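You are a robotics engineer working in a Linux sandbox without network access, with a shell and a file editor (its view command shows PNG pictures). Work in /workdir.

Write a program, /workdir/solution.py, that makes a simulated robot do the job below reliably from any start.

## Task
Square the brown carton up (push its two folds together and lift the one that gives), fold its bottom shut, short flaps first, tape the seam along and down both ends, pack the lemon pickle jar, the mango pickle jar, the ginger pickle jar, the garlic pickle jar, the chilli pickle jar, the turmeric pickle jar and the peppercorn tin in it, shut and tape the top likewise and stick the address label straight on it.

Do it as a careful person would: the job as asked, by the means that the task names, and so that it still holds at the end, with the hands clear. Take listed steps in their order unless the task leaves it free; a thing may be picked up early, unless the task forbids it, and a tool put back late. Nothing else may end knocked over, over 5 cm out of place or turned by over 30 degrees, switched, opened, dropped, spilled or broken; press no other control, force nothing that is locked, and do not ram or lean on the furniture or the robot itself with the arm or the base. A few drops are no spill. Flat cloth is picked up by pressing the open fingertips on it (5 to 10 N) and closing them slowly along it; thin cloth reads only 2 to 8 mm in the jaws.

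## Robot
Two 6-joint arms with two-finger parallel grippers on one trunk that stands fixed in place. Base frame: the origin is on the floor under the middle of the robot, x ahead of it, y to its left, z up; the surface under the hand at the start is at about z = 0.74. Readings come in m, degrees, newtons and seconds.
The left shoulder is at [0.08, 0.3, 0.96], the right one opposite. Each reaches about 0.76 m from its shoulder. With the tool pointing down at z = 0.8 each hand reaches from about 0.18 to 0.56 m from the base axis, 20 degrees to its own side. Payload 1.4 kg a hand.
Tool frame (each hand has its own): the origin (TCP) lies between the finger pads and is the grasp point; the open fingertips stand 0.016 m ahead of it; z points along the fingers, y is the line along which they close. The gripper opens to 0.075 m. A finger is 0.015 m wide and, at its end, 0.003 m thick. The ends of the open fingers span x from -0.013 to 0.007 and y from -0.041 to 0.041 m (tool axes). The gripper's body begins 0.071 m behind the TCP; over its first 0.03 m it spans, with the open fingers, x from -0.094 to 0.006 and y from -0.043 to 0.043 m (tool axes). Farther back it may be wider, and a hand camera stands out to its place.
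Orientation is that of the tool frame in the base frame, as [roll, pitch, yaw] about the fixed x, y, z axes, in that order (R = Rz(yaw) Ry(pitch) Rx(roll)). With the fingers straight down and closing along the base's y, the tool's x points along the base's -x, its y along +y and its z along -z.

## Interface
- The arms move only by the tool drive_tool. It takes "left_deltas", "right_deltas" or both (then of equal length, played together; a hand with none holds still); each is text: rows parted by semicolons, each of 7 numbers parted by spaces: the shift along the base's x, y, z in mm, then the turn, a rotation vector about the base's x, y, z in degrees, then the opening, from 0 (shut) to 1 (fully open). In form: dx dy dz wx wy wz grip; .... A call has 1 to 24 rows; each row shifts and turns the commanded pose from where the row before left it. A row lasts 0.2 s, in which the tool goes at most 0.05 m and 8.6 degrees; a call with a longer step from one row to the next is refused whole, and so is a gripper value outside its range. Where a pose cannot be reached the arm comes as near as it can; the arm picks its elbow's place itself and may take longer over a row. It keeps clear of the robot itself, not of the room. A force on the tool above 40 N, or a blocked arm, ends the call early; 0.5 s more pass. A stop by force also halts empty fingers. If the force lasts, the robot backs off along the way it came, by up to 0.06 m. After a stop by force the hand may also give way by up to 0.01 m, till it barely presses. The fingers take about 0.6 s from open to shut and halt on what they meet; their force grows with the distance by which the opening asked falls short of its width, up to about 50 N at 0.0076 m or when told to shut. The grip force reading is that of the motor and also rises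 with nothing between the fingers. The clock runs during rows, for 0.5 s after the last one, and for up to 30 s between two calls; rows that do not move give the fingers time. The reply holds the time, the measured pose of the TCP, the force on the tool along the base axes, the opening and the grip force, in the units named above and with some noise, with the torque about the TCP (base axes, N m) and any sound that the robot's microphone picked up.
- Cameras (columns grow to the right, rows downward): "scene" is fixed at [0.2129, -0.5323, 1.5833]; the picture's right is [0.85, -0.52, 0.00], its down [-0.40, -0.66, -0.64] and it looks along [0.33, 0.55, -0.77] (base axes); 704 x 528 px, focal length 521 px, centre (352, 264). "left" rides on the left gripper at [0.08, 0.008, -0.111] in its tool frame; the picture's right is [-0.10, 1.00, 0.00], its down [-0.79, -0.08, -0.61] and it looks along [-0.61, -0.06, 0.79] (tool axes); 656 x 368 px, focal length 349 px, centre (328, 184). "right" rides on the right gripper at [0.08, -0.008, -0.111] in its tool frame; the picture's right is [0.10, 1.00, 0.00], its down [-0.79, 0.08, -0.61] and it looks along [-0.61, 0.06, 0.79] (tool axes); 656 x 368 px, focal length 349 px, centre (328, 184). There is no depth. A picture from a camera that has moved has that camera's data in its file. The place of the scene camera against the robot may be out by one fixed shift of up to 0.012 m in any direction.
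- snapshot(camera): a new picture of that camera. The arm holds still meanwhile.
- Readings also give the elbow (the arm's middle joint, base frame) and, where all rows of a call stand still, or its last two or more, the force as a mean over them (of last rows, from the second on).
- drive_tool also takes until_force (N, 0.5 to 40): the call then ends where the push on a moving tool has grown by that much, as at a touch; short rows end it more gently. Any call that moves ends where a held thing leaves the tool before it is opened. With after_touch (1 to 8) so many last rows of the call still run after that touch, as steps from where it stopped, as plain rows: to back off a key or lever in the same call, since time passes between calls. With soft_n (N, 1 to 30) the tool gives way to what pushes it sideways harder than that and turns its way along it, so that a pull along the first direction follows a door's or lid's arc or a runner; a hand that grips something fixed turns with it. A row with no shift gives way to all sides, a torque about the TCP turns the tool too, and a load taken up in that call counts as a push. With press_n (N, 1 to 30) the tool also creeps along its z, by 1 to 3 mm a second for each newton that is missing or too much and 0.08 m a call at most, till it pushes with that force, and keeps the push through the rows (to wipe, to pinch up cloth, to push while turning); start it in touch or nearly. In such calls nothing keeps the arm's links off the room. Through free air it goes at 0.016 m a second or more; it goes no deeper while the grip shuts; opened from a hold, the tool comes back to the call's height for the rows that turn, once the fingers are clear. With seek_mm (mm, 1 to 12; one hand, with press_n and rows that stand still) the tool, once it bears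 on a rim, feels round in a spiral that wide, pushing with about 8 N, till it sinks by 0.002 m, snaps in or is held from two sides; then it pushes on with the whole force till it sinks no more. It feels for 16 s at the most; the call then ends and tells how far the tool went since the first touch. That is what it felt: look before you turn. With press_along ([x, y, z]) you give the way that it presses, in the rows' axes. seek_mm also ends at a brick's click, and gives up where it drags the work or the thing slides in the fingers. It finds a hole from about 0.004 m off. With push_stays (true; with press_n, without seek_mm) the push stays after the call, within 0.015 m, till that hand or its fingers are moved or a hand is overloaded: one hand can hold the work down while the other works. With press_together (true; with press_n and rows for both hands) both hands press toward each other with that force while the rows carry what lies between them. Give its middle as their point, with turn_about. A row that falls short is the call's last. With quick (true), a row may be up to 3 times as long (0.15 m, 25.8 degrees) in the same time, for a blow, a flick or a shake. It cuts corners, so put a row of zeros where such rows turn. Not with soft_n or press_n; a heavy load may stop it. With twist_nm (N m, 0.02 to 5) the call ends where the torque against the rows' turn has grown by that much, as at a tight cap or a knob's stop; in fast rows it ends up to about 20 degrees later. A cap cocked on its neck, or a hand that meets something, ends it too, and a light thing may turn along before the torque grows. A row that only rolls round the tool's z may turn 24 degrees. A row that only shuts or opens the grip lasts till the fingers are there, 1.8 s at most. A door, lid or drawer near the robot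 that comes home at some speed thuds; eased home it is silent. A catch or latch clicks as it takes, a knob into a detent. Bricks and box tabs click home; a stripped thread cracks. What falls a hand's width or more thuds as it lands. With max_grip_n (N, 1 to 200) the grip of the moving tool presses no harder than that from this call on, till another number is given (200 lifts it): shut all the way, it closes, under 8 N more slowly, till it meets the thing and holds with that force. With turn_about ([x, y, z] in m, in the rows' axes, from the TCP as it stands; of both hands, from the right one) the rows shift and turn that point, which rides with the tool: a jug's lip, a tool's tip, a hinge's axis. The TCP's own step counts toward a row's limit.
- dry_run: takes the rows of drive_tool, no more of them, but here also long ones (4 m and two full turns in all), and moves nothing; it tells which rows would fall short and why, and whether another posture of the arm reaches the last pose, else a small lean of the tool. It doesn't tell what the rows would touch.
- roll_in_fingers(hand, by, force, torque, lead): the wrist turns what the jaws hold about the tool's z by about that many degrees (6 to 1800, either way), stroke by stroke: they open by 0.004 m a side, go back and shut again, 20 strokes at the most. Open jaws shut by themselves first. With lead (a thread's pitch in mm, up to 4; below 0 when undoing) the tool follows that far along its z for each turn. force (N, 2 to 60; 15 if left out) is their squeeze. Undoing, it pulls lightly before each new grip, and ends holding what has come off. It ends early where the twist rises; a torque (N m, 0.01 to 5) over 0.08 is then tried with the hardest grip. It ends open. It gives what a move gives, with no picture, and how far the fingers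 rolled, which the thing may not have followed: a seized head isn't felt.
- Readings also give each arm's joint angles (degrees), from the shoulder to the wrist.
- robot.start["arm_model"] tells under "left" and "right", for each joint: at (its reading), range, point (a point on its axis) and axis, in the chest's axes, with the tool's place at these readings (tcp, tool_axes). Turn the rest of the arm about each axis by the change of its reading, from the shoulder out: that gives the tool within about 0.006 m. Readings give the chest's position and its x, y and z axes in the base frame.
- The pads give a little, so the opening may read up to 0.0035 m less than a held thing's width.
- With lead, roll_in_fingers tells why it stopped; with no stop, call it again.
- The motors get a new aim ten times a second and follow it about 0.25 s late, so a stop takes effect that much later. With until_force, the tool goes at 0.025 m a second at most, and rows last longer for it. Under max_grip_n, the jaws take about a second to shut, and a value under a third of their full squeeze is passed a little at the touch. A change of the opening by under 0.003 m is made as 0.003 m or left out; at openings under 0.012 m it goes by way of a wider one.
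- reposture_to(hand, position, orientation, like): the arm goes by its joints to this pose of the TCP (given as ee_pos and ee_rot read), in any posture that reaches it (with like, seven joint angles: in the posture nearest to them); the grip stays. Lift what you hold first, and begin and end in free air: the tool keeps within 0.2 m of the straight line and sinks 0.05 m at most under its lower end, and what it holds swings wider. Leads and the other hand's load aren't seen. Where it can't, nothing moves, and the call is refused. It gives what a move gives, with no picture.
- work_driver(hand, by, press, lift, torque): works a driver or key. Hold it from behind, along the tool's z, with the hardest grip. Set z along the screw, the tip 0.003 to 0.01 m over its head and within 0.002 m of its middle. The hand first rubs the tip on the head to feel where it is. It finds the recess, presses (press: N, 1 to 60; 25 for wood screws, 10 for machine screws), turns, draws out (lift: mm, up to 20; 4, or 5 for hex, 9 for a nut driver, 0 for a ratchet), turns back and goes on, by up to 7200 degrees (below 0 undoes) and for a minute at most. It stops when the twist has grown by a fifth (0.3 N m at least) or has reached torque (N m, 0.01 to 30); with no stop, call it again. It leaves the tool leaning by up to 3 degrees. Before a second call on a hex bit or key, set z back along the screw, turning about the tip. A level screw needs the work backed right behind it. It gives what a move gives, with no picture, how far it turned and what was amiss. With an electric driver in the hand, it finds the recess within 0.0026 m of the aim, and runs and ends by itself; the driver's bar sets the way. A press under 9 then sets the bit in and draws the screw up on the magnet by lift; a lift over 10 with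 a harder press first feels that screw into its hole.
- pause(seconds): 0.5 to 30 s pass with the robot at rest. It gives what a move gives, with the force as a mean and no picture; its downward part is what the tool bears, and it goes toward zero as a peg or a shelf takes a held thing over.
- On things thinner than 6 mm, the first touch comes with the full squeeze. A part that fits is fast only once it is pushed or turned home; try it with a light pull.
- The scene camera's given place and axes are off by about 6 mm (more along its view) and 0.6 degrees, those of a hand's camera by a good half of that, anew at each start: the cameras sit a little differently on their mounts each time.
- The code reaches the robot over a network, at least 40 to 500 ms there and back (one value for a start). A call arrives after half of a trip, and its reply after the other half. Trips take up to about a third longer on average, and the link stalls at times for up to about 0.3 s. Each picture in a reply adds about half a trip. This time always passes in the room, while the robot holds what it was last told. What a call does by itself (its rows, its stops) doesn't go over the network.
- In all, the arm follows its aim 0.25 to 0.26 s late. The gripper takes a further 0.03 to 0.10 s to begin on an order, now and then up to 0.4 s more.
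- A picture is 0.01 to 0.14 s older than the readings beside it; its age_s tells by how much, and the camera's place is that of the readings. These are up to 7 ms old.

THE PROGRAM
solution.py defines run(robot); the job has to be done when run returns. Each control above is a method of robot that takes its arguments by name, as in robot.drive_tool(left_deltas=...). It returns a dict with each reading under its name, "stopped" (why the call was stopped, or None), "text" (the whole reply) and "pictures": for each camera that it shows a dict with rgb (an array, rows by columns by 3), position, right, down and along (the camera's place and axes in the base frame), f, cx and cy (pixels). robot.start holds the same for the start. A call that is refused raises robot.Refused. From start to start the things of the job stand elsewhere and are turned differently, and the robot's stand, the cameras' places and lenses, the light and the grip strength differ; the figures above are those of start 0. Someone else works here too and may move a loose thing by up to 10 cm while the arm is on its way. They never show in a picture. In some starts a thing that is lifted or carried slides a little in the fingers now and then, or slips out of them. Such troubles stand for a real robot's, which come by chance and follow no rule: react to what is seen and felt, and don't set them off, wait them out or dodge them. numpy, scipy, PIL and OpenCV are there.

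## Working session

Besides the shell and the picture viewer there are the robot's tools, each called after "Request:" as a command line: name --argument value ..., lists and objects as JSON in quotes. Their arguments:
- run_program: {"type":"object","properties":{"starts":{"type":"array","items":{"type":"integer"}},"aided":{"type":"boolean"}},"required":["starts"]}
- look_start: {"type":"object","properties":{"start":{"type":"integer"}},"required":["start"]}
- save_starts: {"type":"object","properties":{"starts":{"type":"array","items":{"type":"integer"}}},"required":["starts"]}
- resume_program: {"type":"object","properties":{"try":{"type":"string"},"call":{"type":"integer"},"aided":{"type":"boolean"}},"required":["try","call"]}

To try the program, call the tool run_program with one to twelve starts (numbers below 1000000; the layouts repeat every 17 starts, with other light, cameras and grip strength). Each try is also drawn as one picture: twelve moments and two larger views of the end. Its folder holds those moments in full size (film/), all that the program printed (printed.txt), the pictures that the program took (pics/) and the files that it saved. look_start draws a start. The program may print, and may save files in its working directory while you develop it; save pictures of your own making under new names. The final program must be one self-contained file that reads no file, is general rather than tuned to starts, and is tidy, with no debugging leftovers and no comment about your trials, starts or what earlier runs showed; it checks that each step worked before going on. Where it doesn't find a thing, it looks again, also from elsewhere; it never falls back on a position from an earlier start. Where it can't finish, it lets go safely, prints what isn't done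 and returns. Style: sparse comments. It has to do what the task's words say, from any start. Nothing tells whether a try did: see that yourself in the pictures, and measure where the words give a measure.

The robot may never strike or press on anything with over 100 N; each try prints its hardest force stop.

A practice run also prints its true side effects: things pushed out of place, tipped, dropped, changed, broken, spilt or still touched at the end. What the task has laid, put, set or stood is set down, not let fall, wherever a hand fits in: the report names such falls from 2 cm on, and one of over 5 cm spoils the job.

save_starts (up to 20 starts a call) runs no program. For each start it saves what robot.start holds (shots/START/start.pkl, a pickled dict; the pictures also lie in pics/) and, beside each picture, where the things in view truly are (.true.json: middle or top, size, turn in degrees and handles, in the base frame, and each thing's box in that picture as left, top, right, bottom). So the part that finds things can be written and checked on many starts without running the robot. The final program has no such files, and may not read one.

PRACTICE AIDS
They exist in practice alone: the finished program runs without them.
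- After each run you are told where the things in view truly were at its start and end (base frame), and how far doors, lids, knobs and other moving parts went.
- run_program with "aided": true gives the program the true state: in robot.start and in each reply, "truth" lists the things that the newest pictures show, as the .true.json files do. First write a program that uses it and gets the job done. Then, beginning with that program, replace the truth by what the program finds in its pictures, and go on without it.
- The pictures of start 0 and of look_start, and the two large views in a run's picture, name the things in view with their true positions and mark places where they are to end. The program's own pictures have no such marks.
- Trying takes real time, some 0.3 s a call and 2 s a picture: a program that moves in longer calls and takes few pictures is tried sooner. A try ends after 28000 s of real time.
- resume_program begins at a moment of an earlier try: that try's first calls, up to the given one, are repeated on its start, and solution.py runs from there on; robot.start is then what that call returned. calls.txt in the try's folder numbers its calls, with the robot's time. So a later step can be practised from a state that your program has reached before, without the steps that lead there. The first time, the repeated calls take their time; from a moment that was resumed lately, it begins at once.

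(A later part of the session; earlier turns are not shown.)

```bash
cd /workdir; cat dev/sight.py dev/eyes.py
```

```text
from motion import *
from shape import *
from scipy import ndimage


def sample(image, uv):
    uv = np.asarray(uv, np.float32)
    if not uv.size:
        return np.zeros(uv.shape[:-1] + image.shape[2:], image.dtype)
    flat = uv.reshape(-1, uv.shape[-2], 2)
    return cv2.remap(image, flat[..., 0], flat[..., 1], cv2.INTER_LINEAR).reshape(uv.shape[:-1] + image.shape[2:])


def plane(x0, x1, y0, y1, z, step):
    xs, ys = np.meshgrid(np.arange(x0, x1, step), np.arange(y0, y1, step), indexing='ij')
    return np.stack([xs, ys, np.full(xs.shape, z)], -1)


def ramp(value, low, high):
    return np.clip((value - low) / (high - low), 0, 1)


class View:
    """A picture, the place it was taken from, and which of its pixels the arms leave free."""

    def __init__(self, name, shot, q=None):
        self.name, self.q, self.f, self.centre = name, q, shot['f'], vec(shot['cx'], shot['cy']) - 0.5
        axes = Rotation.from_matrix(np.column_stack([shot['right'], shot['down'], shot['along']])).as_matrix()
        self.pose = self.given = Pose(shot['position'], axes)
        self.log = np.log(cv2.GaussianBlur(shot['rgb'].astype(np.float32), (0, 0), 0.8) + 12)
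        self.usable = np.ones(self.log.shape[:2], np.float32)
        if q is not None:
            self.mount = camera_mount(name)
            self.foot = self.given @ (fk(name, q, AS_READ) @ self.mount).inv()

    def correct(self, arm, lens):
        """Puts the camera where it truly was, given the errors of its arm and of its own seat."""
        pose = self.given if self.q is None else self.foot @ fk(self.name, self.q, arm) @ self.mount
        self.pose = pose @ Pose(lens[:3], rexp(lens[3:]))

    def project(self, points, pose=None):
        pose = pose or self.pose
        c = (np.asarray(points, float) - pose.p) @ pose.r
        return self.centre + self.f * c[..., :2] / np.maximum(c[..., 2:], 1e-3)

    def on_plane(self, uv, z):
        ray = self.pose.r @ np.r_[(uv - self.centre) / self.f, 1]
        return self.pose.p + ray * (z - self.pose.p[2]) / ray[2]

    def hide_fingers(self, opening):
        mask = np.zeros(self.usable.shape, np.uint8)
        profile = ((0.001, 0.008, 0.002), (0.015, 0.014, 0.004), (0.03, 0.023, 0.009), (0.045, 0.035, 0.017), (0.06, 0.052, 0.023), (0.08, 0.08, 0.026))
        for side in (-1, 1):
            rings = [[(x, side * (opening / 2 + y), 0.018 - back) for x in (0.007, -reach) for y in (0, rib)] for back, reach, rib in profile]
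            for a, b in zip(rings, rings[1:]):
                cv2.fillConvexPoly(mask, cv2.convexHull(self.project(a + b, self.mount).astype(np.int32)), 1)
        mask[int(0.84 * len(mask)):] = 1
        self.usable[cv2.dilate(mask, np.ones((9, 9), np.uint8)) > 0] = 0

    def hide(self, balls):
        for ball in balls:
            way = (ball[:3] - self.pose.p) @ self.pose.r
            if way[2] > 0.5 * np.linalg.norm(way) > ball[3]:
                size = self.f * (ball[3] + 0.006) * np.linalg.norm(way) / way[2] ** 2
                cv2.circle(self.usable, tuple(int(v) for v in self.project(ball[:3])), int(size), 0, -1)

    def table_colour(self):
        uv = self.project(plane(0.28, 0.7, -0.5, 0.45, TABLE, 0.01))
        seen = sample(self.log, uv)[sample(self.usable, uv) > 0.99]
        grey = seen[(np.ptp(seen, axis=1) < 0.25) & (seen.mean(1) > 4.2)]
        return np.median(grey, 0) if len(grey) > 40 else None

    def balance(self, cast):
        self.log = self.log - (cast - cast.mean()).astype(np.float32)
        self.red, self.yellow = self.log[..., 0] - self.log[..., 1], self.log[..., 1] - self.log[..., 2]
        self.tan = ramp(np.minimum(self.red, self.yellow), 0.07, 0.19)


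def discs(view, z, radius, area, least=0.5):
    """Level discs of one even colour: for each the share of its rim that is seen, its middle, radius and colour."""
    grid = plane(*area, z, radius / 14)
    uv = view.project(grid)
    flat, usable = sample(view.log, uv), (sample(view.usable, uv) > 0.99).astype(np.float32)
    gx, gy = (cv2.Sobel(flat, cv2.CV_32F, *d) / 8 for d in ((0, 1), (1, 0)))
    xx, xy, yy = (gx * gx).sum(2), (gx * gy).sum(2), (gy * gy).sum(2)
    ring, seen = np.zeros_like(usable), np.zeros_like(usable)
    for c, s, _ in (heading(a).tolist() for a in range(0, 180, 15)):
        across = np.maximum(xx * c * c + 2 * xy * c * s + yy * s * s, 0)
        edge = np.minimum(np.sqrt(across) - 0.5 * np.sqrt(np.maximum(xx + yy - across, 0)), 0.06) / 0.06
        edge = cv2.dilate(edge * usable, np.ones((3, 3)))
        for reach in (-14, 14):
            back = np.float32([[1, 0, reach * s], [0, 1, reach * c]])
            ring += cv2.warpAffine(edge, back, usable.shape[::-1])
            seen += cv2.warpAffine(usable, back, usable.shape[::-1])
    core = cv2.getStructuringElement(cv2.MORPH_ELLIPSE, (21, 21)).astype(np.float32)
    rough = cv2.filter2D(np.minimum(np.sqrt(xx + yy), 0.1) * usable, -1, core) / (cv2.filter2D(usable, -1, core) + 1)
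    score = cv2.GaussianBlur((ring / np.maximum(seen, 19) - 14 * rough) * usable, (0, 0), 1)
    found = [rim_of(view, point, radius) for point in grid[(score == ndimage.maximum_filter(score, 21)) & (score > 0.33)]]
    return sorted((disc for disc in found if disc[0] > least and 0.78 < disc[2] / radius < 1.2), key=lambda disc: -disc[0])


def rim_of(view, middle, radius):
    around = np.array([heading(a) for a in range(0, 360, 6)])
    radii = np.arange(0.6, 1.4, 0.02) * radius
    for _ in range(2):
        uv = view.project(middle + around[:, None] * radii[:, None])
        strip, usable = sample(view.log, uv), sample(view.usable, uv) > 0.99
        step = np.linalg.norm(ndimage.gaussian_filter1d(strip, 1.5, axis=1, order=1), axis=2) * usable
        peak = (step == ndimage.maximum_filter1d(step, 5, axis=1)) & (step > np.maximum(0.009, 0.2 * step.max(1, keepdims=True)))
        peak[:, [0, -1]] = False
        good = peak.any(1) & usable[np.arange(len(around)), peak.argmax(1) + 1]
        if good.sum() < 20:
            return 0.0, middle, radius, None
        points, fit = (around * radii[peak.argmax(1), None])[good, :2], vec(0, 0, radius)
        for scale in np.r_[0.15, 0.1, 0.06, 0.04, [0.025] * 6] * radius:
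            d = np.linalg.norm(points - fit[:2], axis=1)
            weight = 1 / (1 + ((d - fit[2]) / scale) ** 2)
            rows = np.vstack([np.column_stack([(points - fit[:2]) / d[:, None], np.ones(len(d))]) * weight[:, None], 0.3 * np.eye(3)])
            fit += np.linalg.lstsq(rows, np.r_[(d - fit[2]) * weight, 0, 0, 0.3 * (radius - fit[2])], rcond=None)[0]
        middle = middle + vec(*fit[:2], 0)
    pixel = np.linalg.norm(middle - view.pose.p) / view.f
    share = np.sum(np.abs(d - fit[2]) < max(0.035 * radius, 0.8 * pixel)) / len(around)
    return share, middle, fit[2], np.median(strip[good, :6].reshape(-1, 3), 0)


def silhouette(view, solids, shrink=1):
    """The pixels that convex pieces, each given by its corners, would cover."""
    mask = np.zeros((len(view.usable) // shrink, view.usable.shape[1] // shrink), np.uint8)
    for corners in solids:
        if ((corners - view.pose.p) @ view.pose.r[:, 2]).min() > 0.01:
            uv = np.clip((view.project(corners) + 0.5) / shrink - 0.5, -3000, 3000)
            cv2.fillConvexPoly(mask, cv2.convexHull(np.round(uv * 16).astype(np.int32)), 1, cv2.LINE_8, 4)
    return mask


def outline_match(view, quads, reach):
    """Pairs the outline of flat pieces with the carton's edge in the picture; returns a function giving the misses in pixels."""
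    mask, corners = silhouette(view, quads), view.project(quads)
    pieces, weights, normals = [], [], []
    for k, i in np.ndindex(len(quads), 4):
        along = corners[k, i - 1] - corners[k, i]
        normal = vec(along[1], -along[0]) / (np.linalg.norm(along) + 1e-9)
        for t in np.linspace(0, 1, 2 + int(np.linalg.norm(quads[k, i - 1] - quads[k, i]) / 0.015))[1:-1]:
            pieces.append(k)
            weights.append(np.eye(4)[i] * t + np.eye(4)[i - 1] * (1 - t))
            normals.append(normal * np.sign(normal @ (corners[k, i] - corners[k].mean(0))))
    pieces, weights, normals = np.array(pieces), np.array(weights), np.array(normals)
    uv = view.project(np.einsum('ni,nij->nj', weights, quads[pieces]))
    offsets = np.arange(-reach - 5, reach + 5.1, 0.5)
    at = uv[:, None] + normals[:, None] * offsets[:, None]
    fall = -7.5 * ndimage.gaussian_filter1d(sample(view.tan, at), 3, axis=1, order=1)
    fall *= (ndimage.minimum_filter1d(sample(view.usable, at), 9, axis=1) > 0.99) & (np.abs(offsets) <= reach)
    best = np.arange(len(uv)), (fall * np.exp(-0.5 * (offsets / reach) ** 2)).argmax(1)
    keep = (fall[best] > 0.45) & (sample(mask, uv + 2 * normals) == 0)
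    pieces, weights, normals, uv = pieces[keep], weights[keep], normals[keep], at[best][keep]
    return lambda moved: ((view.project(np.einsum('ni,nij->nj', weights, moved[pieces])) - uv) * normals).sum(1)


def cover(views, shade, model, start, steps, spread, shrink=2):
    """Moves a model till its pieces cover the most pixels of their shade and the fewest others.

    Returns its values, the share of covered pixels that have the shade, and how many were seen."""
    start, spread = np.array(start, float), np.asarray(spread, float)
    images = []
    for view in views:
        size = (view.usable.shape[1] // shrink, len(view.usable) // shrink)
        images.append([cv2.resize(a, size, interpolation=cv2.INTER_AREA) for a in ((shade(view) - 0.5) * view.usable, view.usable)])

    def total(v, which):
        solids = model(v)
        return sum(float(np.vdot(image[which], silhouette(view, solids, shrink))) for view, image in zip(views, images))

    def merit(v):
        return total(v, 0) - 2.0 * np.sum(((v - start) / spread) ** 2)

    v, best = start, merit(start)
    for scale in (1, 0.5, 0.25, 0.1, 0.04):
        for _ in range(12):
            before = v
            for step in np.diag(steps) * scale:
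                for trial in (v + step, v - step):
                    value = merit(trial)
                    if value > best:
                        v, best = trial, value
                        break
            if v is before:
                break
            value = merit(2 * v - before)
            if value > best:
                v, best = 2 * v - before, value
    seen = total(v, 1)
    return v, 0.5 + total(v, 0) / max(seen, 1), seen * shrink ** 2
from sight import *
from box import *

TIN = 'peppercorn tin'
GOODS = ['lemon pickle jar', 'mango pickle jar', 'ginger pickle jar', 'garlic pickle jar', 'chilli pickle jar', 'turmeric pickle jar', TIN]
TOPS = dict({name: TABLE + 0.07 for name in GOODS}, **{TIN: TABLE + 0.052, 'reel': TABLE + 0.056})
LID_R, REEL_R = 0.0226, 0.0375
# Hue, strength and purity of the coloured lids, as `lid_name` measures them.
LID_COLOURS = {GOODS[0]: (64, 0.2, 1.1), GOODS[1]: (133, -0.9, 0.7), GOODS[2]: (18, -1.1, 0.48), GOODS[4]: (1, 0.1, 1.15), GOODS[5]: (15.5, 0.25, 1.05)}
# Tool positions and `hand_axes` from which the two cameras see the whole table with the wrists turned many ways.
SURVEY = {L: [((0.35, 0.15, 1.05), (15, 30, -60)), ((0.45, 0.2, 0.95), (-90, 45, 180)), ((0.35, 0.15, 1.1), (-60, 45, -75)),
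              ((0.3, 0.1, 1.05), (15, 45, 165)), ((0.4, 0.35, 1.0), (60, 15, 105))],
          R: [((0.4, 0.0, 0.95), (105, 30, 150)), ((0.3, -0.15, 1.05), (15, 30, 75)), ((0.4, -0.35, 0.95), (45, 45, 150)),
              ((0.5, -0.3, 1.05), (-30, 30, -60)), ((0.5, -0.35, 1.0), (-60, 30, -165))]}


def lid_name(radius, colour, grey):
    """Tells the goods apart by the lid's colour against the table's; a sheen leaves the hue of linear light as it is."""
    light = np.exp(2.2 * (colour - grey))
    chroma = light[:2] - light[1:]
    purity = np.linalg.norm(colour[:2] - colour[1:])
    if purity < 0.13:
        return GOODS[3] if (colour.mean() - grey + 0.05) / 0.2 + (radius - 0.0214) / 0.0015 > 0 else TIN
    features = vec(bearing(chroma), math.log(np.linalg.norm(chroma)), purity)
    miss = {name: np.linalg.norm((features - own) / (5, 0.6, 0.3)) for name, own in LID_COLOURS.items()}
    name = min(miss, key=miss.get)
    return name if miss[name] < 3.6 else None


def lids(view, area=(0.15, 0.8, -0.2, 0.58), rise=0.0):
    """The lids in a picture, as (name, pixel)."""
    grey = view.table_colour()
    grey = 5.0 if grey is None else grey.mean()
    found = [(lid_name(radius, colour, grey), view.project(middle)) for _, middle, radius, colour in discs(view, TOPS[GOODS[0]] + rise, LID_R, area)]
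    return [lid for lid in found if lid[0]]


def reels(view, area=(0.3, 0.7, -0.62, -0.15)):
    """The red middle of the tape gun's reel, where a picture shows it."""
    return [('reel', view.project(middle)) for _, middle, _, colour in discs(view, TOPS['reel'], REEL_R, area, 0.45)
            if colour[0] - colour[1] > 0.55 and colour[1] - colour[2] < 0.3]


def arm_error(hand, v):
    """An arm's error from that of its joints and of its tool's place in the middle of its reach."""
    q = ik(hand, Pose((0.35, 0.2 * SIDE[hand], 0.9), down()), AS_READ)[0]
    return np.r_[v[:6], v[6:9] + fk(hand, q, AS_READ).p - fk(hand, q, np.r_[v[:6], 0, 0, 0]).p]


def calibrate(views):
    """Finds the errors of both arms and all cameras, the lids and the flat carton so that all pictures agree."""
    sightings = [(view, name, uv) for view in views for name, uv in lids(view) + reels(view)]
    names = sorted({name for _, name, _ in sightings})
    places = []
    for name in names:
        points = np.array([view.on_plane(uv, TOPS[name]) for view, other, uv in sightings if other == name])
        places += list(points[np.minimum(np.linalg.norm(points[:, None] - points, axis=2), 0.06).sum(1).argmin(), :2])
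    arm = np.r_[0.45, 0.5, 0.7, 2, 1.5, 2.7, [0.003] * 3, [0.0015] * 3, [0.005] * 3]
    spread = np.r_[arm, arm, [0.012] * 3, [0.008] * 3, 0.3, 0.3, 100, [0.3] * len(places)]
    start = np.r_[np.zeros(36), 0.42, 0.02, 95, places]

    def apply(v):
        errors = {L: arm_error(L, v), R: arm_error(R, v[15:])}
        lenses = {L: v[9:15], R: v[24:30], 'scene': v[30:36]}
        for view in views:
            view.correct(errors.get(view.name), lenses[view.name])
        return errors, lenses, {name: vec(*v[39 + 2 * k:41 + 2 * k], TOPS[name]) for k, name in enumerate(names)}

    def flat(v):
        return lying_quads(level(v[0], v[1], TABLE, v[2]), 2)

    def misfit(scaled, matches, soft):
        v = start + scaled * spread
        spots = apply(v)[2]
        quads = flat(v[36:39])
        misses = np.concatenate([view.project(spots[name]) - uv for view, name, uv in sightings] + [0.45 * match(quads) for match in matches])
        return np.r_[misses / (1 + (misses / soft) ** 2) ** 0.4, scaled]

    scaled = np.zeros(len(start))
    for reach, soft in ((0, 30), (0, 5), (12, 3), (5, 2)):
        v = start + scaled * spread
        apply(v)
        if reach == 12:
            v[36:39] = cover(views, lambda view: view.tan, flat, v[36:39], (0.03, 0.03, 10), (1, 1, 300), 4)[0]
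        matches = [outline_match(view, flat(v[36:39]), reach) for view in views] if reach else []
        scaled = least_squares(misfit, (v - start) / spread, args=(matches, soft), method='lm', ftol=1e-3, max_nfev=600).x
    errors, lenses, spots = apply(start + scaled * spread)
    misses = [(name, np.linalg.norm(view.project(spots[name]) - uv)) for view, name, uv in sightings]
    return errors, lenses, {name: spots[name] for name, miss in misses if miss < 4}, misses, (start + scaled * spread)[36:39]
```

```bash
cd /workdir; cat dev/box.py dev/plan.py dev/shape.py dev/gun.py dev/jars.py
```

```text
from kin import *
from kin import _turn
HALF_L, HALF_W, WALL, FLAP = 0.11, 0.08, 0.096, 0.08
ENDS, SIDES = (X, -X), (Y, -Y)


def hand_axes(toward, lean, spin=0.0):
    return down(toward, lean) @ rot(Z, spin)


def level(x, y, z, yaw):
    return Pose((x, y, z), _turn(2, yaw))


def flap_frame(box, out, angle):
    """A flap's frame: origin mid-hinge, x along the hinge, y toward its free edge, z out of its outer face.

    The box's frame lies in the middle of its upper rim, x along the seam; `out` is the normal of the flap's wall."""
    a = math.radians(angle)
    hinge = out * (HALF_L - 0.002) - 0.004 * Z if out[0] else out * (HALF_W - 0.002)
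    up, normal = Z * math.cos(a) - out * math.sin(a), out * math.cos(a) + Z * math.sin(a)
    return box @ Pose(hinge, np.column_stack([(-out[1], out[0], 0), up, normal]))


def carton_quads(box, angles, depth, shear=0.0):
    """The corners of the four walls and the four upper flaps."""
    quads = []
    for out, angle in zip(ENDS + SIDES, angles):
        along, a = vec(-out[1], out[0], 0), math.radians(angle)
        hinge = out * HALF_L - 0.004 * Z if out[0] else out * HALF_W
        half = (HALF_W if out[0] else HALF_L) * along
        edge = hinge + (FLAP + 0.001) * (Z * math.cos(a) - out * math.sin(a))
        low = hinge * vec(1, 1, 0) - depth * Z
        quads += [(low - half, low + half, hinge + half, hinge - half), (hinge - 0.97 * half, hinge + 0.97 * half, edge + 0.97 * half, edge - 0.97 * half)]
    s = math.radians(shear)
    return box @ (np.array(quads) @ np.array([[1, 0, 0], [math.sin(s), math.cos(s), 0], [0, 0, 1]]))


def lying_quads(base, angle):
    """The carton on its side, its short walls at an angle to the table; x of `base` runs along the wall it lies on."""
    a = math.radians(angle)
    rise = vec(math.cos(a), 0, math.sin(a)) * -2 * HALF_W * vec(1, 1, -1) + 0.003 * Z
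    ring = [vec(HALF_L, 0, 0.003), vec(-HALF_L, 0, 0.003), vec(-HALF_L, 0, 0.003) + rise, vec(HALF_L, 0, 0.003) + rise]
    wide = [(WALL / 2 + FLAP + extra) * Y for extra in (0.001, -0.003) * 2]
    return base @ np.array([(p - w, p + w, q + w, q - w) for p, q, w in zip(ring, ring[1:] + ring[:1], wide)])
from kin import *
from shape import *
from box import *

ENDS, SIDES = (X, -X), (Y, -Y)


def flap_frame(box, out, angle):
    """A flap's frame: origin mid-hinge, x along the hinge, y toward its free edge, z out of its outer face."""
    out, a = np.asarray(out, float), math.radians(angle)
    hinge = out * (HALF_L - 0.002) - 0.004 * Z if out[0] else out * (HALF_W - 0.002)
    up, normal = Z * math.cos(a) - out * math.sin(a), out * math.cos(a) + Z * math.sin(a)
    return box @ Pose(hinge, np.column_stack([np.cross(up, normal), up, normal]))


def panels(box, angles):
    """Blocks (frame, half sizes) of the walls and of the upper flaps at the given angles: +x, -x, +y, -y."""
    depth = box.p[2] - TABLE
    blocks = []
    for out, angle in zip(ENDS + SIDES, angles):
        half = HALF_W if out[0] else HALF_L
        blocks.append((flap_frame(box, out, 0) @ Pose((0, -depth / 2, 0)), vec(half, depth / 2, 0.002)))
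        blocks.append((flap_frame(box, out, angle) @ Pose((0, FLAP / 2, 0)), vec(half, FLAP / 2, 0.002)))
    return blocks


def beyond(point, normal):
    """The half space on the far side of an upright plane, as a block."""
    n = unit(normal)
    return Pose(np.asarray(point, float) + n, np.column_stack([n, np.cross(Z, n), Z])), vec(1, 2, 2)


TURNS = np.array([hand_axes(toward, lean, spin) for lean in (0, 12, 24, 36, 48, 60, 72)
                  for toward in (np.arange(0, 360, 15 if lean > 20 else 30) if lean else [0]) for spin in range(0, 360, 15)])


def choose(hand, steps, opening=0.0, tip=(-0.003, 0, 0.016), turns=TURNS, bend=26.0, spare=0.028, report=None):
    """Tool poses that bring a point of the tool to each step's point with the hand clear of that step's blocks."""
    balls = hand_balls(Pose(), opening)
    back = np.maximum(0.016 - balls[:, 2], 0)
    balls, back = balls[back > spare], back[back > spare]
    room = np.clip(back * 0.3, 0.006, 0.022)
    offsets = np.einsum('kij,nj->kni', turns, balls[:, :3] - tip)
    alive, scores = np.arange(len(turns)), []
    for point, blocks in steps:
        score = np.full(len(turns), -9.0)
        free = np.minimum(clearance(point + offsets, balls[:, 3] + room, blocks + [TRUNK, TOP]), 0) / 0.015 + 1
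        for k in np.flatnonzero(free > 0):
            score[k] = min(free[k], ik(hand, Pose(point - turns[k] @ tip, turns[k]))[1] / 22)
        scores.append(score)
    keep = [np.flatnonzero(s > min(0.2, s.max() - 0.3)) for s in scores]
    cost, trail = (1 - scores[0][keep[0]]) ** 2, []
    for a, b, s in zip(keep, keep[1:], scores[1:]):
        turn = np.degrees(np.arccos(np.clip((turns[b].reshape(-1, 9) @ turns[a].reshape(-1, 9).T - 1) / 2, -1, 1)))
        total = cost + 0.03 * (turn / bend) ** 2 + 5.0 * (turn > bend)
        trail.append(total.argmin(1))
        cost = total.min(1) + (1 - s[b]) ** 2
    picks = [int(cost.argmin())]
    for t in trail[::-1]:
        picks.append(int(t[picks[-1]]))
    picks = [k[i] for k, i in zip(keep, picks[::-1])]
    if report is not None:
        report.append([round(float(s[k]), 2) for s, k in zip(scores, picks)])
    return [Pose(point - turns[k] @ tip, turns[k]) for (point, _), k in zip(steps, picks)]


def describe(box, pose):
    z = box.r.T @ pose.r[:, 2]
    x = box.r.T @ pose.r[:, 0]
    return '(to%4.0f ln%3.0f cam%4.0f)' % (bearing(z), math.degrees(math.acos(-z[2])), bearing(x))
from kin import *
import functools
import heapq

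TRUNK = (Pose((0.045, 0, 0.86)), vec(0.115, 0.48, 0.03))
TOP = (Pose((0.5, 0, TABLE - 0.5)), vec(0.34, 1.0, 0.5))
NO_BALLS = np.zeros((0, 4))


@functools.lru_cache(None)
def tool_balls(opening):
    """Balls (x, y, z, radius) that cover the gripper and its camera, in the tool's frame."""
    balls = []
    for side in (-1, 1):
        for back, reach, rib in ((0.002, 0.008, 0.003), (0.015, 0.014, 0.005), (0.03, 0.023, 0.008), (0.045, 0.035, 0.012),
                                 (0.06, 0.052, 0.016), (0.078, 0.08, 0.02)):
            r = rib / 2 + 0.001
            balls += [(x, side * (opening + rib) / 2, 0.016 - back, r) for x in np.linspace(0.007 - r, r - reach, 2 + int(reach / 0.02))]
    balls += [(x, y, -0.086, 0.016) for x in (-0.009, -0.044, -0.079) for y in (-0.03, 0, 0.03)]
    balls += [(-0.044, 0, z, 0.036) for z in (-0.11, -0.14, -0.166)]
    return np.array(balls + [(0.02, 0, -0.11, 0.008), (0.045, 0, -0.11, 0.008), (0.08, 0, -0.111, 0.02)])


def moved(pose, balls):
    return np.column_stack([pose @ balls[:, :3], balls[:, 3]])


def hand_balls(pose, opening):
    return moved(pose, tool_balls(round(opening, 3)))


def link_balls(points, axes):
    _, shoulder, elbow, pitch, wrist, _ = points
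    knee = elbow + 0.06 * np.cross(rot(axes[2], FORE_TILT) @ unit(pitch - elbow), axes[2])
    balls = [(*(shoulder + (elbow - shoulder) * t), 0.045) for t in (0.3, 0.55, 0.8, 1.0)]
    balls += [(*(knee + (pitch - knee) * t), 0.04) for t in (0.15, 0.45, 0.75)]
    return np.array(balls + [(*pitch, 0.045), (*(pitch + wrist) / 2, 0.045), (*wrist, 0.045), (*(wrist + 0.06 * axes[4]), 0.04)])


def arm_balls(hand, pose):
    return link_balls(*chain(hand, ik(hand, pose)[0])[1:])


def all_balls(hand, pose, opening=0.0):
    return np.vstack([hand_balls(pose, opening), arm_balls(hand, pose)])


def gap(a, b):
    return (np.linalg.norm(a[:, None, :3] - b[None, :, :3], axis=2) - a[:, None, 3] - b[None, :, 3]).min()


def clearance(points, radii, blocks):
    """The least distance of balls from blocks, each a frame and its half sizes."""
    origins, axes, halves = (np.array(part) for part in zip(*((f.p, f.r, half) for f, half in blocks)))
    d = np.abs(np.einsum('...nbi,bij->...nbj', points[..., None, :] - origins, axes)) - halves
    return (np.linalg.norm(np.maximum(d, 0), axis=-1) + np.minimum(d.max(-1), 0) - radii[:, None]).min((-1, -2))


def route(hand, start, goal, blocks, other, opening, held=NO_BALLS, spare=0.025):
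    """Poses to swing through from start to goal, clear of the blocks and the other arm; None if there is no way."""
    carried = np.vstack([tool_balls(round(opening, 3)), held])
    weight = vec(1, 1, 0.7, 0.4, 0.35, 0.25)

    def room(q):
        pose, points, axes = chain(hand, q)
        arm = link_balls(points, axes)
        balls = np.vstack([moved(pose, carried), arm[4:]])
        free = min(clearance(balls[:, :3], balls[:, 3], blocks + [TRUNK, TOP]), gap(np.vstack([balls, arm[:4]]), other) - 0.025)
        return min(free, gap(balls[:len(carried)], arm[:3]))

    ends = [ik(hand, pose)[0] for pose in (start, goal)]
    near = [min(room(q), spare) - 0.002 for q in ends]

    def fits(q):
        return room(q) > min([spare] + [least + 0.0008 * np.linalg.norm((q - end) * weight) for least, end in zip(near, ends)])

    def clear(a, b):
        ts = np.linspace(0, 1, 3 + int(np.linalg.norm((b - a) * weight) / 2.2))[1:-1]
        return all(fits(a + (b - a) * t) for t in ts[np.argsort(np.arange(len(ts)) * 0.618 % 1)])

    if clear(*ends):
        return [goal]
    nodes, random = list(ends), np.random.default_rng(0)
    for pose, q in zip((start, goal), ends):
        away = [d * way for d in (0.04, 0.09, 0.15) for way in (Z, -pose.r[:, 2], unit(Z - pose.r[:, 2] + 1e-6))]
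        nodes += [ik(hand, pose.shifted(v))[0] for v in away] + [q - vec(0, d, 0, 0, 0, 0) for d in (12, 24, 36)]
    known = {}
    for batch in range(4):
        for _ in range(40 * batch):
            t = random.choice([0, random.random(), 1])
            nodes.append(ends[0] + (ends[1] - ends[0]) * t + random.normal((0, -18, 0, 0, 0, 0), 15) * random.random() * 1.6)
        nodes = ends + [q for q in nodes[2:] if min((q - Q_LOW).min(), (Q_HIGH - q).min()) > 5 and fits(q)]
        length = np.linalg.norm((np.array(nodes)[:, None] - np.array(nodes)) * weight, axis=2) + 6
        queue, done = [(0.0, 0.0, [0])], set()
        while queue:
            _, cost, path = heapq.heappop(queue)
            i = path[-1]
            if i in done:
                continue
            if i:
                key = (tuple(nodes[path[-2]]), tuple(nodes[i]))
                if key not in known:
                    known[key] = clear(nodes[path[-2]], nodes[i])
                if not known[key]:
                    continue
            if i == 1:
                return [fk(hand, nodes[k]) for k in path[1:-1]] + [goal]
            done.add(i)
            for k in np.r_[1, np.argsort(length[i])[1:14]]:
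                if k not in done:
                    heapq.heappush(queue, (cost + length[i, k] + length[k, 1], cost + length[i, k], path + [k]))
    return None
from kin import *
ROLLER = vec(0.237, -0.046, 0)
ROLLER_R = 0.0125

def gun_axes(travel, tilt):
    t = heading(travel); b = math.radians(tilt)
    gx = -Z * math.cos(b) + t * math.sin(b); gy = -(t * math.cos(b) + Z * math.sin(b))
    return np.column_stack([gx, gy, np.cross(gx, gy)])

def gun_at(point, travel, tilt):
    r = gun_axes(travel, tilt)
    return Pose(np.asarray(point) - r @ ROLLER, r)

def grasp(along, slant, reverse, side=1, deep=0.002):
    """The tool's pose in the gun's frame."""
    s = math.radians(slant)
    return Pose((along, 0, -side * deep), tool_axes(vec(math.sin(s), 0, -side * math.cos(s)), X if reverse else -X))

def gun_balls(g):
    b = [(x, 0, 0.15 * (x - 0.09), 0.022) for x in (-0.05, -0.015, 0.015, 0.05)]
    b += [(0.128 + 0.03 * math.cos(a), 0.025 + 0.03 * math.sin(a), 0, 0.032) for a in np.arange(6) * math.pi / 3]
    b += [(0.2, -0.015, 0, 0.03), (0.234, -0.033, 0.014, 0.016), (0.234, -0.033, -0.014, 0.016)]
    b = np.array(b)
    return np.column_stack([g @ b[:, :3], b[:, 3]])

HOLD = grasp(0.05, 20, 1, deep=0.003)


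def gun_command(gun, force=(0, 0, 0)):
    """The right tool's command that carries the gun at this pose, its roller pushing with the force."""
    q = ik(R, gun @ HOLD)[0]
    torque = jacobian(R, q, gun @ vec(0.115, 0.015, 0))[:3].T @ vec(0, 0, 4.0) + jacobian(R, q, gun @ ROLLER)[:3].T @ np.asarray(force, float)
    return fk(R, q + np.degrees(torque / STIFFNESS))
from plan import *

# Places in the carton (along, across), the lean of the hand, and the side to which its camera points.
SLOTS = [(-0.077, 0, 35, X), (0.077, 0, 0, X), (-0.039, 0.047, 0, Y), (-0.039, -0.047, 0, -Y),
         (0.039, 0.047, 0, Y), (0.039, -0.047, 0, -Y), (0.002, 0, 0, X)]
FLOOR = TABLE + 0.009


def jar_block(top):
    return Pose(top * vec(1, 1, 0.5) + Z * TABLE / 2), vec(0.023, 0.023, (top[2] - TABLE) / 2)


def jar_gap(balls, tops):
    """The least distance of balls from standing jars, each given by the middle of its lid."""
    if not len(tops):
        return 1.0
    d = balls[:, None, :3] - np.asarray(tops)
    return (np.hypot(np.maximum(np.hypot(d[..., 0], d[..., 1]) - 0.025, 0), np.maximum(d[..., 2], 0)) - balls[:, 3:]).min()


def jar_grips(hand, top, others, blocks, leans, deep=0.004):
    """Ways to hold a standing jar, the best first, as (score, pose)."""
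    out = bearing(top - vec(0.06, 0.3 * SIDE[hand], 0))
    ways = []
    for lean in leans:
        for yaw in np.arange(-105, 106, 15) if lean == 0 else np.arange(-45, 46, 15):
            pose = Pose(top - Z * (deep + 0.00022 * lean), down(out + yaw, lean))
            poses = (pose, pose.shifted(0.035 * Z - 0.01 * pose.r[:, 2]))
            reach = min(ik(hand, p)[1] for p in poses)
            if reach > 3:
                balls = np.vstack([all_balls(hand, p, 0.072) for p in poses])
                room = min(jar_gap(balls, others), clearance(balls[:, :3], balls[:, 3], blocks + [TOP, TRUNK]))
                ways.append((min(reach / 12, room / 0.014, 1) - 0.002 * lean - 0.0003 * abs(yaw), pose))
    return sorted(ways, key=lambda way: -way[0])
```

```bash
cd /workdir; cat dev/job.py dev/devtools.py dev/layouts.py dev/viz.py
```

```text
from motion import *
from plan import *
from gun import *
from jars import *


class Job(Rig):
    blocks = {}
    held = {}

    def body(self, hand, pose=None):
        pose = pose or self.aim[hand]
        return np.vstack([all_balls(hand, pose, 0.075 * self.grip[hand]), moved(pose, self.held.get(hand, NO_BALLS))])

    def travel(self, targets, grip=None, speed=0.25):
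        """Takes the hands to these poses by clear ways, together where they cannot meet."""
        paths, swept = {}, {h: self.body(h) for h in (L, R)}
        for h, goal in targets.items():
            opening = 0.075 * max(self.grip[h], (grip or {}).get(h, 0))
            args = (h, self.aim[h], eased(h, goal, 4), list(self.blocks.values()))
            path = route(*args, swept[OTHER[h]], opening, self.held.get(h, NO_BALLS))
            if path is None and paths:
                self.swing(paths, grip, speed)
                paths, path = {}, route(*args, self.body(OTHER[h]), opening, self.held.get(h, NO_BALLS))
            if path is None:
                raise Trouble('there is no clear way for the %s hand' % h)
            paths[h] = path
            qs = [ik(h, p)[0] for p in [self.aim[h]] + path]
            swept[h] = np.vstack([self.body(h, fk(h, a + (b - a) * t))[-26:] for a, b in zip(qs, qs[1:]) for t in np.linspace(0, 1, 4)])
        return self.swing(paths, grip, speed)

    def tip(self, hand):
        return self.pose[hand] @ vec(-0.003, 0, 0.016)

    def fold(self, box, flaps, end, force, reach=0.066, step=16.0, report=None):
        """Each hand's fingertip turns its flap, never far ahead of where the flaps have got to."""
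        def felt(h):
            p = flap_frame(box, flaps[h][0], 0).inv() @ self.tip(h)
            r = math.hypot(p[1], p[2])
            return math.degrees(math.atan2(-p[2], p[1]) + math.asin(min(1.0, 0.004 / r))), r

        now = {h: felt(h)[0] for h in flaps}
        push = {h: 0.0 for h in flaps}
        bias = {h: (self.aim[h].p - self.pose[h].p) * Z for h in flaps}
        for _ in range(18):
            aim = min(end, min(now.values()) + step)
            targets, wanted = {}, {}
            for h, (out, along, axes) in flaps.items():
                turn = max(0.0, aim - now[h])
                wanted[h] = reach - min(0.015, 0.0005 * (now[h] - min(now.values())))
                point = flap_frame(box, out, now[h] + turn / 4) @ vec(along, wanted[h], 0.004 - wanted[h] * math.radians(0.75 * turn))
                need = max(0.0, force(now[h] + turn) + push[h])
                pose = eased(h, tip_pose(point, axes(now[h] + turn)), 14)
                targets[h] = loaded(h, pose, -need * flap_frame(box, out, now[h] + turn / 3).r[:, 2]).shifted(bias[h])
            self.go(targets, speed=0.1)
            for h, (out, along, axes) in flaps.items():
                now[h], r = felt(h)
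                push[h] = float(np.clip(push[h] + 0.1 * (aim - now[h]), -4, 5))
                bias[h] = bias[h] + 0.7 * np.clip(wanted[h] - r, -0.01, 0.01) * flap_frame(box, out, now[h]).r[:, 1]
            if report:
                report(aim, now, push)
            if aim >= end and min(now.values()) > end - 7:
                return True
        return False

    def stand_on_end(self, box, goal):
        """Two finger pads pinch the long walls at one upper corner and lift it till the carton stands on the other end."""
        axes = {L: (112, 60, 270), R: (-84, 60, 90)}
        pads = {L: vec(-0.003, 0.0375, 0.016), R: vec(-0.003, 0.0375, 0.016)}
        bias = {h: 0.008 * Z for h in axes}

        def hands(t, x, z, off=0.0, push=12.0):
            at, poses = box.toward(goal, t), {}
            for h, (toward, lean, spin) in axes.items():
                r = hand_axes(bearing(at.r[:, 0]) + toward, lean, spin)
                pads[h][1] = -0.0375 * np.sign(r[2, 1])
                point = at @ vec(x, -SIDE[h] * (HALF_W + off), z)
                pose = eased(h, Pose(point - r @ pads[h], r), 8, pads[h])
                poses[h] = loaded(h, pose, SIDE[h] * push * at.r[:, 1], point).shifted(bias[h])
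            return poses

        self.travel(hands(0, 0.072, -0.034, 0.03, 0), grip={L: 1, R: 1})
        for h in axes:
            miss = box @ vec(0.072, 0, -0.034) - self.pose[h] @ pads[h]
            bias[h] = bias[h] + 0.7 * box.r @ (box.r.T @ miss * vec(1, 0, 1))
        self.go(hands(0, 0.072, -0.034, push=0), speed=0.08)
        self.go(hands(0, 0.072, -0.034), speed=0.08)
        for step in ((0.2, 0.07, -0.005), (0.6, 0.04, 0.035), (1, 0, 0.072), (1, -0.015, 0.04), (1, -0.022, 0.005)):
            self.go(hands(*step), speed=0.08)
            self.note({h: self.pose[h] @ pads[h] for h in axes})
        self.go(hands(1, -0.022, 0.008, 0.03, 0), speed=0.08)
        spot = sum(self.pose[h] @ pads[h] for h in axes) / 2
        return Pose(spot * vec(1, 1, 0) + goal.r @ vec(-0.034, 0, TABLE + HALF_L), goal.r @ rot(Y, 90))

    def set_upright(self, base, goal):
        """The right hand takes the near long flap of the carton that stands on its end, and turns its opening up."""
        def hold(skew, along, deep=0.022):
            return tip_pose(vec(along, HALF_W - 0.002, WALL + FLAP - deep), tool_axes(rot(Y, -skew) @ -Z, -X))

        def carton(t, lift):
            r = rot(Z, bearing(base.r[:, 2]) * (1 - t) + 108 * t) @ rot(Y, 90 * (1 - t))
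            middle = (base @ (Z * WALL / 2)) * (1 - t) + vec(0.45, -0.03, 0) * t
            return Pose((middle - r @ Z * WALL / 2) * vec(1, 1, 0) + Z * (TABLE + HALF_L * math.cos(t * math.pi / 2) + lift), r)

        grip = hold(35, -0.035)
        self.travel({R: (base @ grip).shifted(0.05 * base.r[:, 2] + 0.012 * Z)}, grip={R: 0.9})
        self.go({R: (base @ grip).shifted(0.008 * Z)}, speed=0.08)
        self.jaws({R: 0})
        print('grip', self.width[R])
        self.go({R: [carton(t, 0.014) @ grip for t in np.linspace(0, 1, 7)] + [carton(1, 0.003) @ grip]}, speed=0.1, turn=25)
        self.jaws({R: 0.3})
        self.go({R: (carton(1, 0.006) @ hold(0, -0.02))})
        self.jaws({R: 0})
        self.go({R: Pose(goal.p * vec(1, 1, 0) + Z * (TABLE + 0.006), goal.r) @ hold(0, -0.02)}, speed=0.08, turn=25, rest=1)
        self.jaws({R: 0.5})
        self.go({R: self.aim[R].shifted(0.05 * Z)})

    def settle(self, hand, pose, tries=2, within=0.002, speed=0.1):
        """Goes to the pose and makes up for what the soft joints leave; returns the offset that this took."""
        bias = np.zeros(3)
        for k in range(tries + 1):
            self.go({hand: pose.shifted(bias)}, speed=speed)
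            miss = pose.p - self.pose[hand].p
            if k == tries or np.linalg.norm(miss) < within:
                return bias
            bias = bias + 0.85 * miss

    def shift(self, box, goal):
        """The left hand takes the open carton by its near short flap and slides it to the goal."""
        hold = tip_pose(vec(HALF_L - 0.002, 0, FLAP - 0.04), tool_axes(-Z, Y))
        self.travel({L: (box @ hold).shifted(0.06 * Z)}, grip={L: 0.6})
        self.go({L: (box @ hold).shifted(0.006 * Z)}, speed=0.1)
        self.jaws({L: 0}, max_grip_n=200)
        self.settle(L, (goal @ hold).shifted(self.pose[L].p * Z - (box @ hold).p * Z), speed=0.08)
        self.go({L: self.pose[L].shifted(0.005 * Z)}, grip={L: 0.5}, rest=1)
        self.go({L: self.aim[L].shifted(0.06 * Z)})

    def take(self, hand, pose):
        above = pose.shifted(0.035 * Z - 0.01 * pose.r[:, 2])
        self.travel({hand: above}, grip={hand: 1})
        bias = self.settle(hand, above, 1)
        self.go({hand: pose.shifted(bias)}, speed=0.08)
        self.jaws({hand: 0}, max_grip_n=30)
        return self.pose[hand]

    def hold_seam(self, box):
        """The left hand's open fingertips press both long flaps down near their near end."""
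        hold = tip_pose(box @ vec(0.075, 0, 0.002), down(bearing(-box.r[:, 0]), 30))
        self.travel({L: hold.shifted(0.08 * Z)}, grip={L: 1})
        hold = hold.shifted((self.aim[L].p - self.pose[L].p) * (1, 1, 0))
        self.go({L: [hold.shifted(0.035 * Z), loaded(L, hold.shifted(0.015 * Z), -8 * Z), loaded(L, hold, -18 * Z)]}, speed=0.05, rest=2)
        self.go({L: self.aim[L]}, grip={L: 0.6}, rest=2)

    def tape(self, box, note):
        seam, bias = bearing(box.r[:, 0]), np.zeros(3)

        def roll(x, z, tilt, push=(0, 0, 0), free=(0, 0.4, 0), speed=0.05):
            self.go({R: gun_command(gun_at(box @ (vec(x, 0, z) + bias), seam, tilt), box.r @ vec(*push))}, speed=speed, turn=25)
            at = box.inv() @ (self.pose[R] @ HOLD.inv() @ ROLLER)
            bias[:] = np.clip(bias + free * (vec(x, 0, z) - at), -0.02, 0.02)
            note('%.3f %.3f' % (x, z), at)
            return at

        at = roll(-0.17, -0.04, 3, speed=0.1)
        note('view', at)
        for x in np.arange(-0.16, -0.08, 0.01):
            last, at = at, roll(x, -0.05, 3, free=(0, 0.4, 0.4))
            if x - at[0] > 0.012 and at[0] - last[0] < 0.004:
                break
        wall = at[0]
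        wall = roll(wall, -0.035, 3, (5, 0, 0), (0, 0.4, 0.3))[0]
        for z in np.arange(-0.015, 0.04, 0.008):
            at = roll(wall, z, 3, (4 if z < 0 else 3, 0, 0), (0, 0.4, 0.3))
            if at[0] > wall + 0.016:
                break
        else:
            at = roll(wall + 0.03, 0.03, 3)
        bias[2] = 0
        at = roll(max(at[0], wall + 0.028), 0.01, 0, (0, 0, -4))
        note('view', at)
        top = at[2] - 0.004
        at = roll(-0.05, top, -10, (0, 0, -5))
        note('view', at)
        side = tip_pose(box @ vec(0.06, -0.058, 0.004), hand_axes(seam + 120, 64, 0))
        self.go({L: self.pose[L].shifted(0.03 * Z)}, speed=0.15)
        self.go({L: side.shifted(0.03 * Z)}, grip={L: 0})
        self.go({L: loaded(L, side, -18 * Z)}, speed=0.08)
        for x, tilt in ((-0.01, -22), (0.03, -34), (0.065, -44), (0.09, -50)):
            at = roll(x, top, tilt, (0, 0, -5))
        note('view', at)
        x, top = max(at[0], 0.085), at[2]
        for _ in range(10):
            x += 0.008
            at = roll(x, top, -50, (2, 0, -5))
            if at[2] < top - 0.008:
                break
        for k in range(5):
            at = roll(at[0] + 0.004 * k + 0.002, top - 0.028, -50, (0, 0, -1))
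            if at[2] < top - 0.02:
                break
        wall = roll(at[0] - 0.012, top - 0.026, -50, (-5, 0, 0))[0]
        roll(wall, top - 0.026, -50, (-6, 0, 0))
        roll(wall, top - 0.068, -50, (-6, 0, -2))
        roll(wall, top - 0.068, -34, (-5, 0, 0))
        roll(wall + 0.028, top - 0.063, -35)
        self.go({L: self.pose[L].shifted((0.0, 0.08, 0.05))})
        roll(wall + 0.028, 0.06, -25, speed=0.1)
        roll(0, 0.08, -25, speed=0.15)
import pickle, os, time, sys
import numpy as np
from kin import *
np.set_printoptions(precision=4, suppress=True, linewidth=170)

class Spy:
    """Development wrapper: numbers calls, logs replies."""
    def __init__(self, robot, n=0):
        self._r = robot; self.n = n; self.start = robot.start; self.Refused = robot.Refused; self.truth = {}
        self.log = open('log.pkl', 'ab'); self.hook = None
        self._t(robot.start)
    def _t(self, r):
        self.seen = {t['name']: t for t in r.get('truth', [])}
        self.truth.update(self.seen)
    def __getattr__(self, name):
        def f(**a):
            try:
                r = getattr(self._r, name)(**a)
            except self.Refused as e:
                print('REFUSED', name, e); raise
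            self.n += 1
            self._t(r)
            rr = {k: v for k, v in r.items() if k != 'pictures'}
            rr['cams'] = {c: {k: v for k, v in p.items() if k != 'rgb'} for c, p in r.get('pictures', {}).items()}
            pickle.dump((self.n, name, a, rr), self.log); self.log.flush()
            extra = {k: v for k, v in r.items() if not any(k.endswith(s) for s in ('_ee_pos','_ee_rot','_wrist_force','_moment','_width','_gripper_force','_joint angles','_elbow','mean force',"z of")) and k not in ('text','truth','pictures','clock','chest position','chest axes','taken','stopped')}
            extra = {k: v for k, v in extra.items() if not k.startswith('stop')}
            st = r.get('stopped')
            if st and 'as much as was asked' in st: st = None
            if st or extra: print('  [%d %s] %s %s' % (self.n, name, (st or '')[:150], str(extra)[:250] if extra else ''))
            return r
        return f

def show(rig, tag='', hands=(L, R)):
    for h in hands:
        e = rig.pose[h].p - rig.aim[h].p
        print('#%d t%.0f %s %s p%s err%s %.1fdeg F%s M%s w%.4f g%.1f' % (rig.robot.n, rig.clock, tag, h[0], np.round(rig.pose[h].p, 4), np.round(e * 1000, 1), angle_between(rig.pose[h].r, rig.aim[h].r), np.round(rig.force[h],1), np.round(rig.moment[h],2), rig.width[h], rig.squeeze[h]))

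def cart(spy):
    s = ''
    for n, t in spy.seen.items():
        if n == 'brown carton': s += ' C%s yaw%s tilt%s' % (t['centre'], t['yaw'], t['tilt'])
        elif 'now' in t: s += ' %s=%s' % (n.replace('brown carton ', '').replace(' flap', '').replace(' ','_'), t['now'])
    return s

def save(rig, tag, **more):
    d = {k: v for k, v in rig.__dict__.items() if k not in ('robot', 'reply')}
    pickle.dump((rig.robot.n, d, more), open('state_%s.pkl' % tag, 'wb'))
    print('SAVED', tag, 'at call', rig.robot.n, 't', rig.clock)

def load(cls, robot, run, tag):
    n, d, more = pickle.load(open('/workdir/runs/%s/state_%s.pkl' % (run, tag), 'rb'))
    rig = cls.__new__(cls); rig.__dict__.update(d); rig.robot = Spy(robot, n); rig.reply = robot.start
    return rig, more

def ang(g, tag, cam='scene'):
    g.look(cam); s = g.robot.seen
    w = [t['now'] if 'back' not in n else round(180 - t['now'], 1) for n, t in s.items() if 'wall' in n][:1]
    c = s.get('brown carton', {})
    print(tag, 'walls', w, c.get('centre'), c.get('yaw'), c.get('tilt'), ' '.join('%s=%s' % (n.split()[2][0] + n.split()[3][0], t['now']) for n, t in sorted(s.items()) if 'flap' in n))

_PIV = {'front bottom': (0, -0.078, -0.048), 'back bottom': (0, 0.078, -0.048), 'left bottom': (0.108, 0, -0.044), 'right bottom': (-0.108, 0, -0.044),
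        'front top': (0, -0.078, 0.048), 'back top': (0, 0.078, 0.048), 'left top': (0.108, 0, 0.044), 'right top': (-0.108, 0, 0.044)}

def true_box(spy):
    """Carton frame: x toward the left wall, y toward the back wall, z toward the top."""
    a, b = [], []
    for k, p in _PIV.items():
        t = spy.seen.get('brown carton %s flap' % k)
        if t: a.append(p); b.append(t['pivot'])
    a, b = np.array(a), np.array(b)
    if len(a) < 3: return None
    r = Rotation.align_vectors(b - b.mean(0), a - a.mean(0))[0].as_matrix()
    return Pose(b.mean(0) - r @ a.mean(0), r)

def true_rim(spy):
    """Frame at the middle of the upper rim, x along the seam to the left."""
    f = true_box(spy)
    u = f.r[:, 0] * np.sign(f.r[1, 0])
    return Pose(f.p + Z * 0.048, rot(Z, bearing(u)))

def bx(g, tag, cam='scene'):
    g.look(cam); s = g.robot.seen; f = true_box(g.robot)
    w = [t['now'] if 'back' not in n else round(180 - t['now'], 1) for n, t in s.items() if 'wall' in n][:1]
    print('#%d' % g.robot.n, tag, 'walls', w, f and 'c%s u%.0f tilt%.0f' % (np.round(f.p, 3), bearing(f.r[:, 0]), math.degrees(math.acos(min(1, max(-1, f.r[2, 2]))))), ' '.join('%s=%.0f' % (n.split()[2][0] + n.split()[3][0], t['now']) for n, t in sorted(s.items()) if 'flap' in n), [n for n in s if 'tape' in n and 'gun' not in n] or '')

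def rim_now(g, end='bottom'):
    """Rim frame from the true flap pivots (looks with the scene camera)."""
    g.look('scene'); s = g.robot.seen
    fl = {n.split()[2]: t for n, t in s.items() if 'flap' in n}
    long = next(t for k, t in fl.items() if k in ('front', 'back'))
    u = np.array(long['axis']); u = u * np.sign(u[1]); u[2] = 0; u = unit(u)
    if 'front' in fl and 'back' in fl: c = (np.array(fl['front']['pivot']) + fl['back']['pivot']) / 2
    elif 'left' in fl and 'right' in fl: c = (np.array(fl['left']['pivot']) + fl['right']['pivot']) / 2
    else: c = true_box(g.robot).p
    c[2] = true_box(g.robot).p[2] + 0.048
    return Pose(c, rot(Z, bearing(u)))

def gs(g, tag, box, cams=('scene',)):
    from gun import HOLD, ROLLER
    m = g.pose[R] @ HOLD.inv(); loc = box.r.T @ m.r
    names = set()
    for c in cams:
        g.look(c); names |= {n for n in g.robot.seen if 'tape' in n and 'gun' not in n}
    s = g.robot.seen; f = true_box(g.robot)
    print('#%d' % g.robot.n, tag, 'roller', np.round(box.inv() @ (m @ ROLLER), 3), 'beta %.0f roll %.0f yaw %.0f' % (math.degrees(math.atan2(loc[0, 0], -loc[2, 0])), math.degrees(math.asin(loc[2, 2])), math.degrees(math.asin(loc[0, 2]))),
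          'F', np.round(box.r.T @ g.force[R]), f and np.round(box.inv() @ f.p, 3), ' '.join('%s=%.0f' % (n.split()[2][0] + n.split()[3][0], t['now']) for n, t in sorted(s.items()) if 'flap' in n and ('front' in n or 'back' in n)), names or '')
import json,glob,math,numpy as np
def layout(s):
    T={}
    for f in sorted(glob.glob('/workdir/shots/%d/pics/*.true.json'%s)+glob.glob('/workdir/shots/%d/*.true.json'%s)):
        j=json.load(open(f)); j=j if isinstance(j,list) else j.get('things',j)
        for t in j: T.setdefault(t['name'],t)
    return T
import json,sys,pickle
sys.path.insert(0,'/workdir/tmp')
from motion import *
from PIL import Image,ImageDraw
from mont import mont
np.set_printoptions(precision=4,suppress=True,linewidth=170)
def cam(path):
    path=path.replace('.png','')
    j=json.load(open(path+'.json'));j['rgb']=np.array(Image.open(path+'.png').convert('RGB'))
    return Camera(j)
def ortho(c,x0,x1,y0,y1,z,res=0.0005,grid=0.02,gamma=0.7):
    xs=np.arange(x1,x0,-res);ys=np.arange(y1,y0,-res)
    P=np.stack([xs[:,None]+0*ys,ys+0*xs[:,None],np.full((len(xs),len(ys)),z)],-1)
    uv=c.project(P).astype(np.float32)
    im=cv2.remap(c.rgb,uv[...,0],uv[...,1],cv2.INTER_CUBIC)
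    im=Image.fromarray((255*(im/255.)**gamma).astype(np.uint8));d=ImageDraw.Draw(im,'RGBA')
    if grid:
        for x in np.arange(np.ceil(x0/grid)*grid,x1,grid): d.line([(0,(x1-x)/res),(im.width,(x1-x)/res)],fill=(0,255,255,70));d.text((0,(x1-x)/res),'%.2f'%x,fill=(0,0,255,255))
        for y in np.arange(np.ceil(y0/grid)*grid,y1,grid): d.line([((y1-y)/res,0),((y1-y)/res,im.height)],fill=(0,255,255,70));d.text(((y1-y)/res,0),'%.2f'%y,fill=(0,0,255,255))
    return im
def log(run):
    out=[];f=open('/workdir/runs/%s/log.pkl'%run,'rb')
    while True:
        try: out.append(pickle.load(f))
        except EOFError: return out
```

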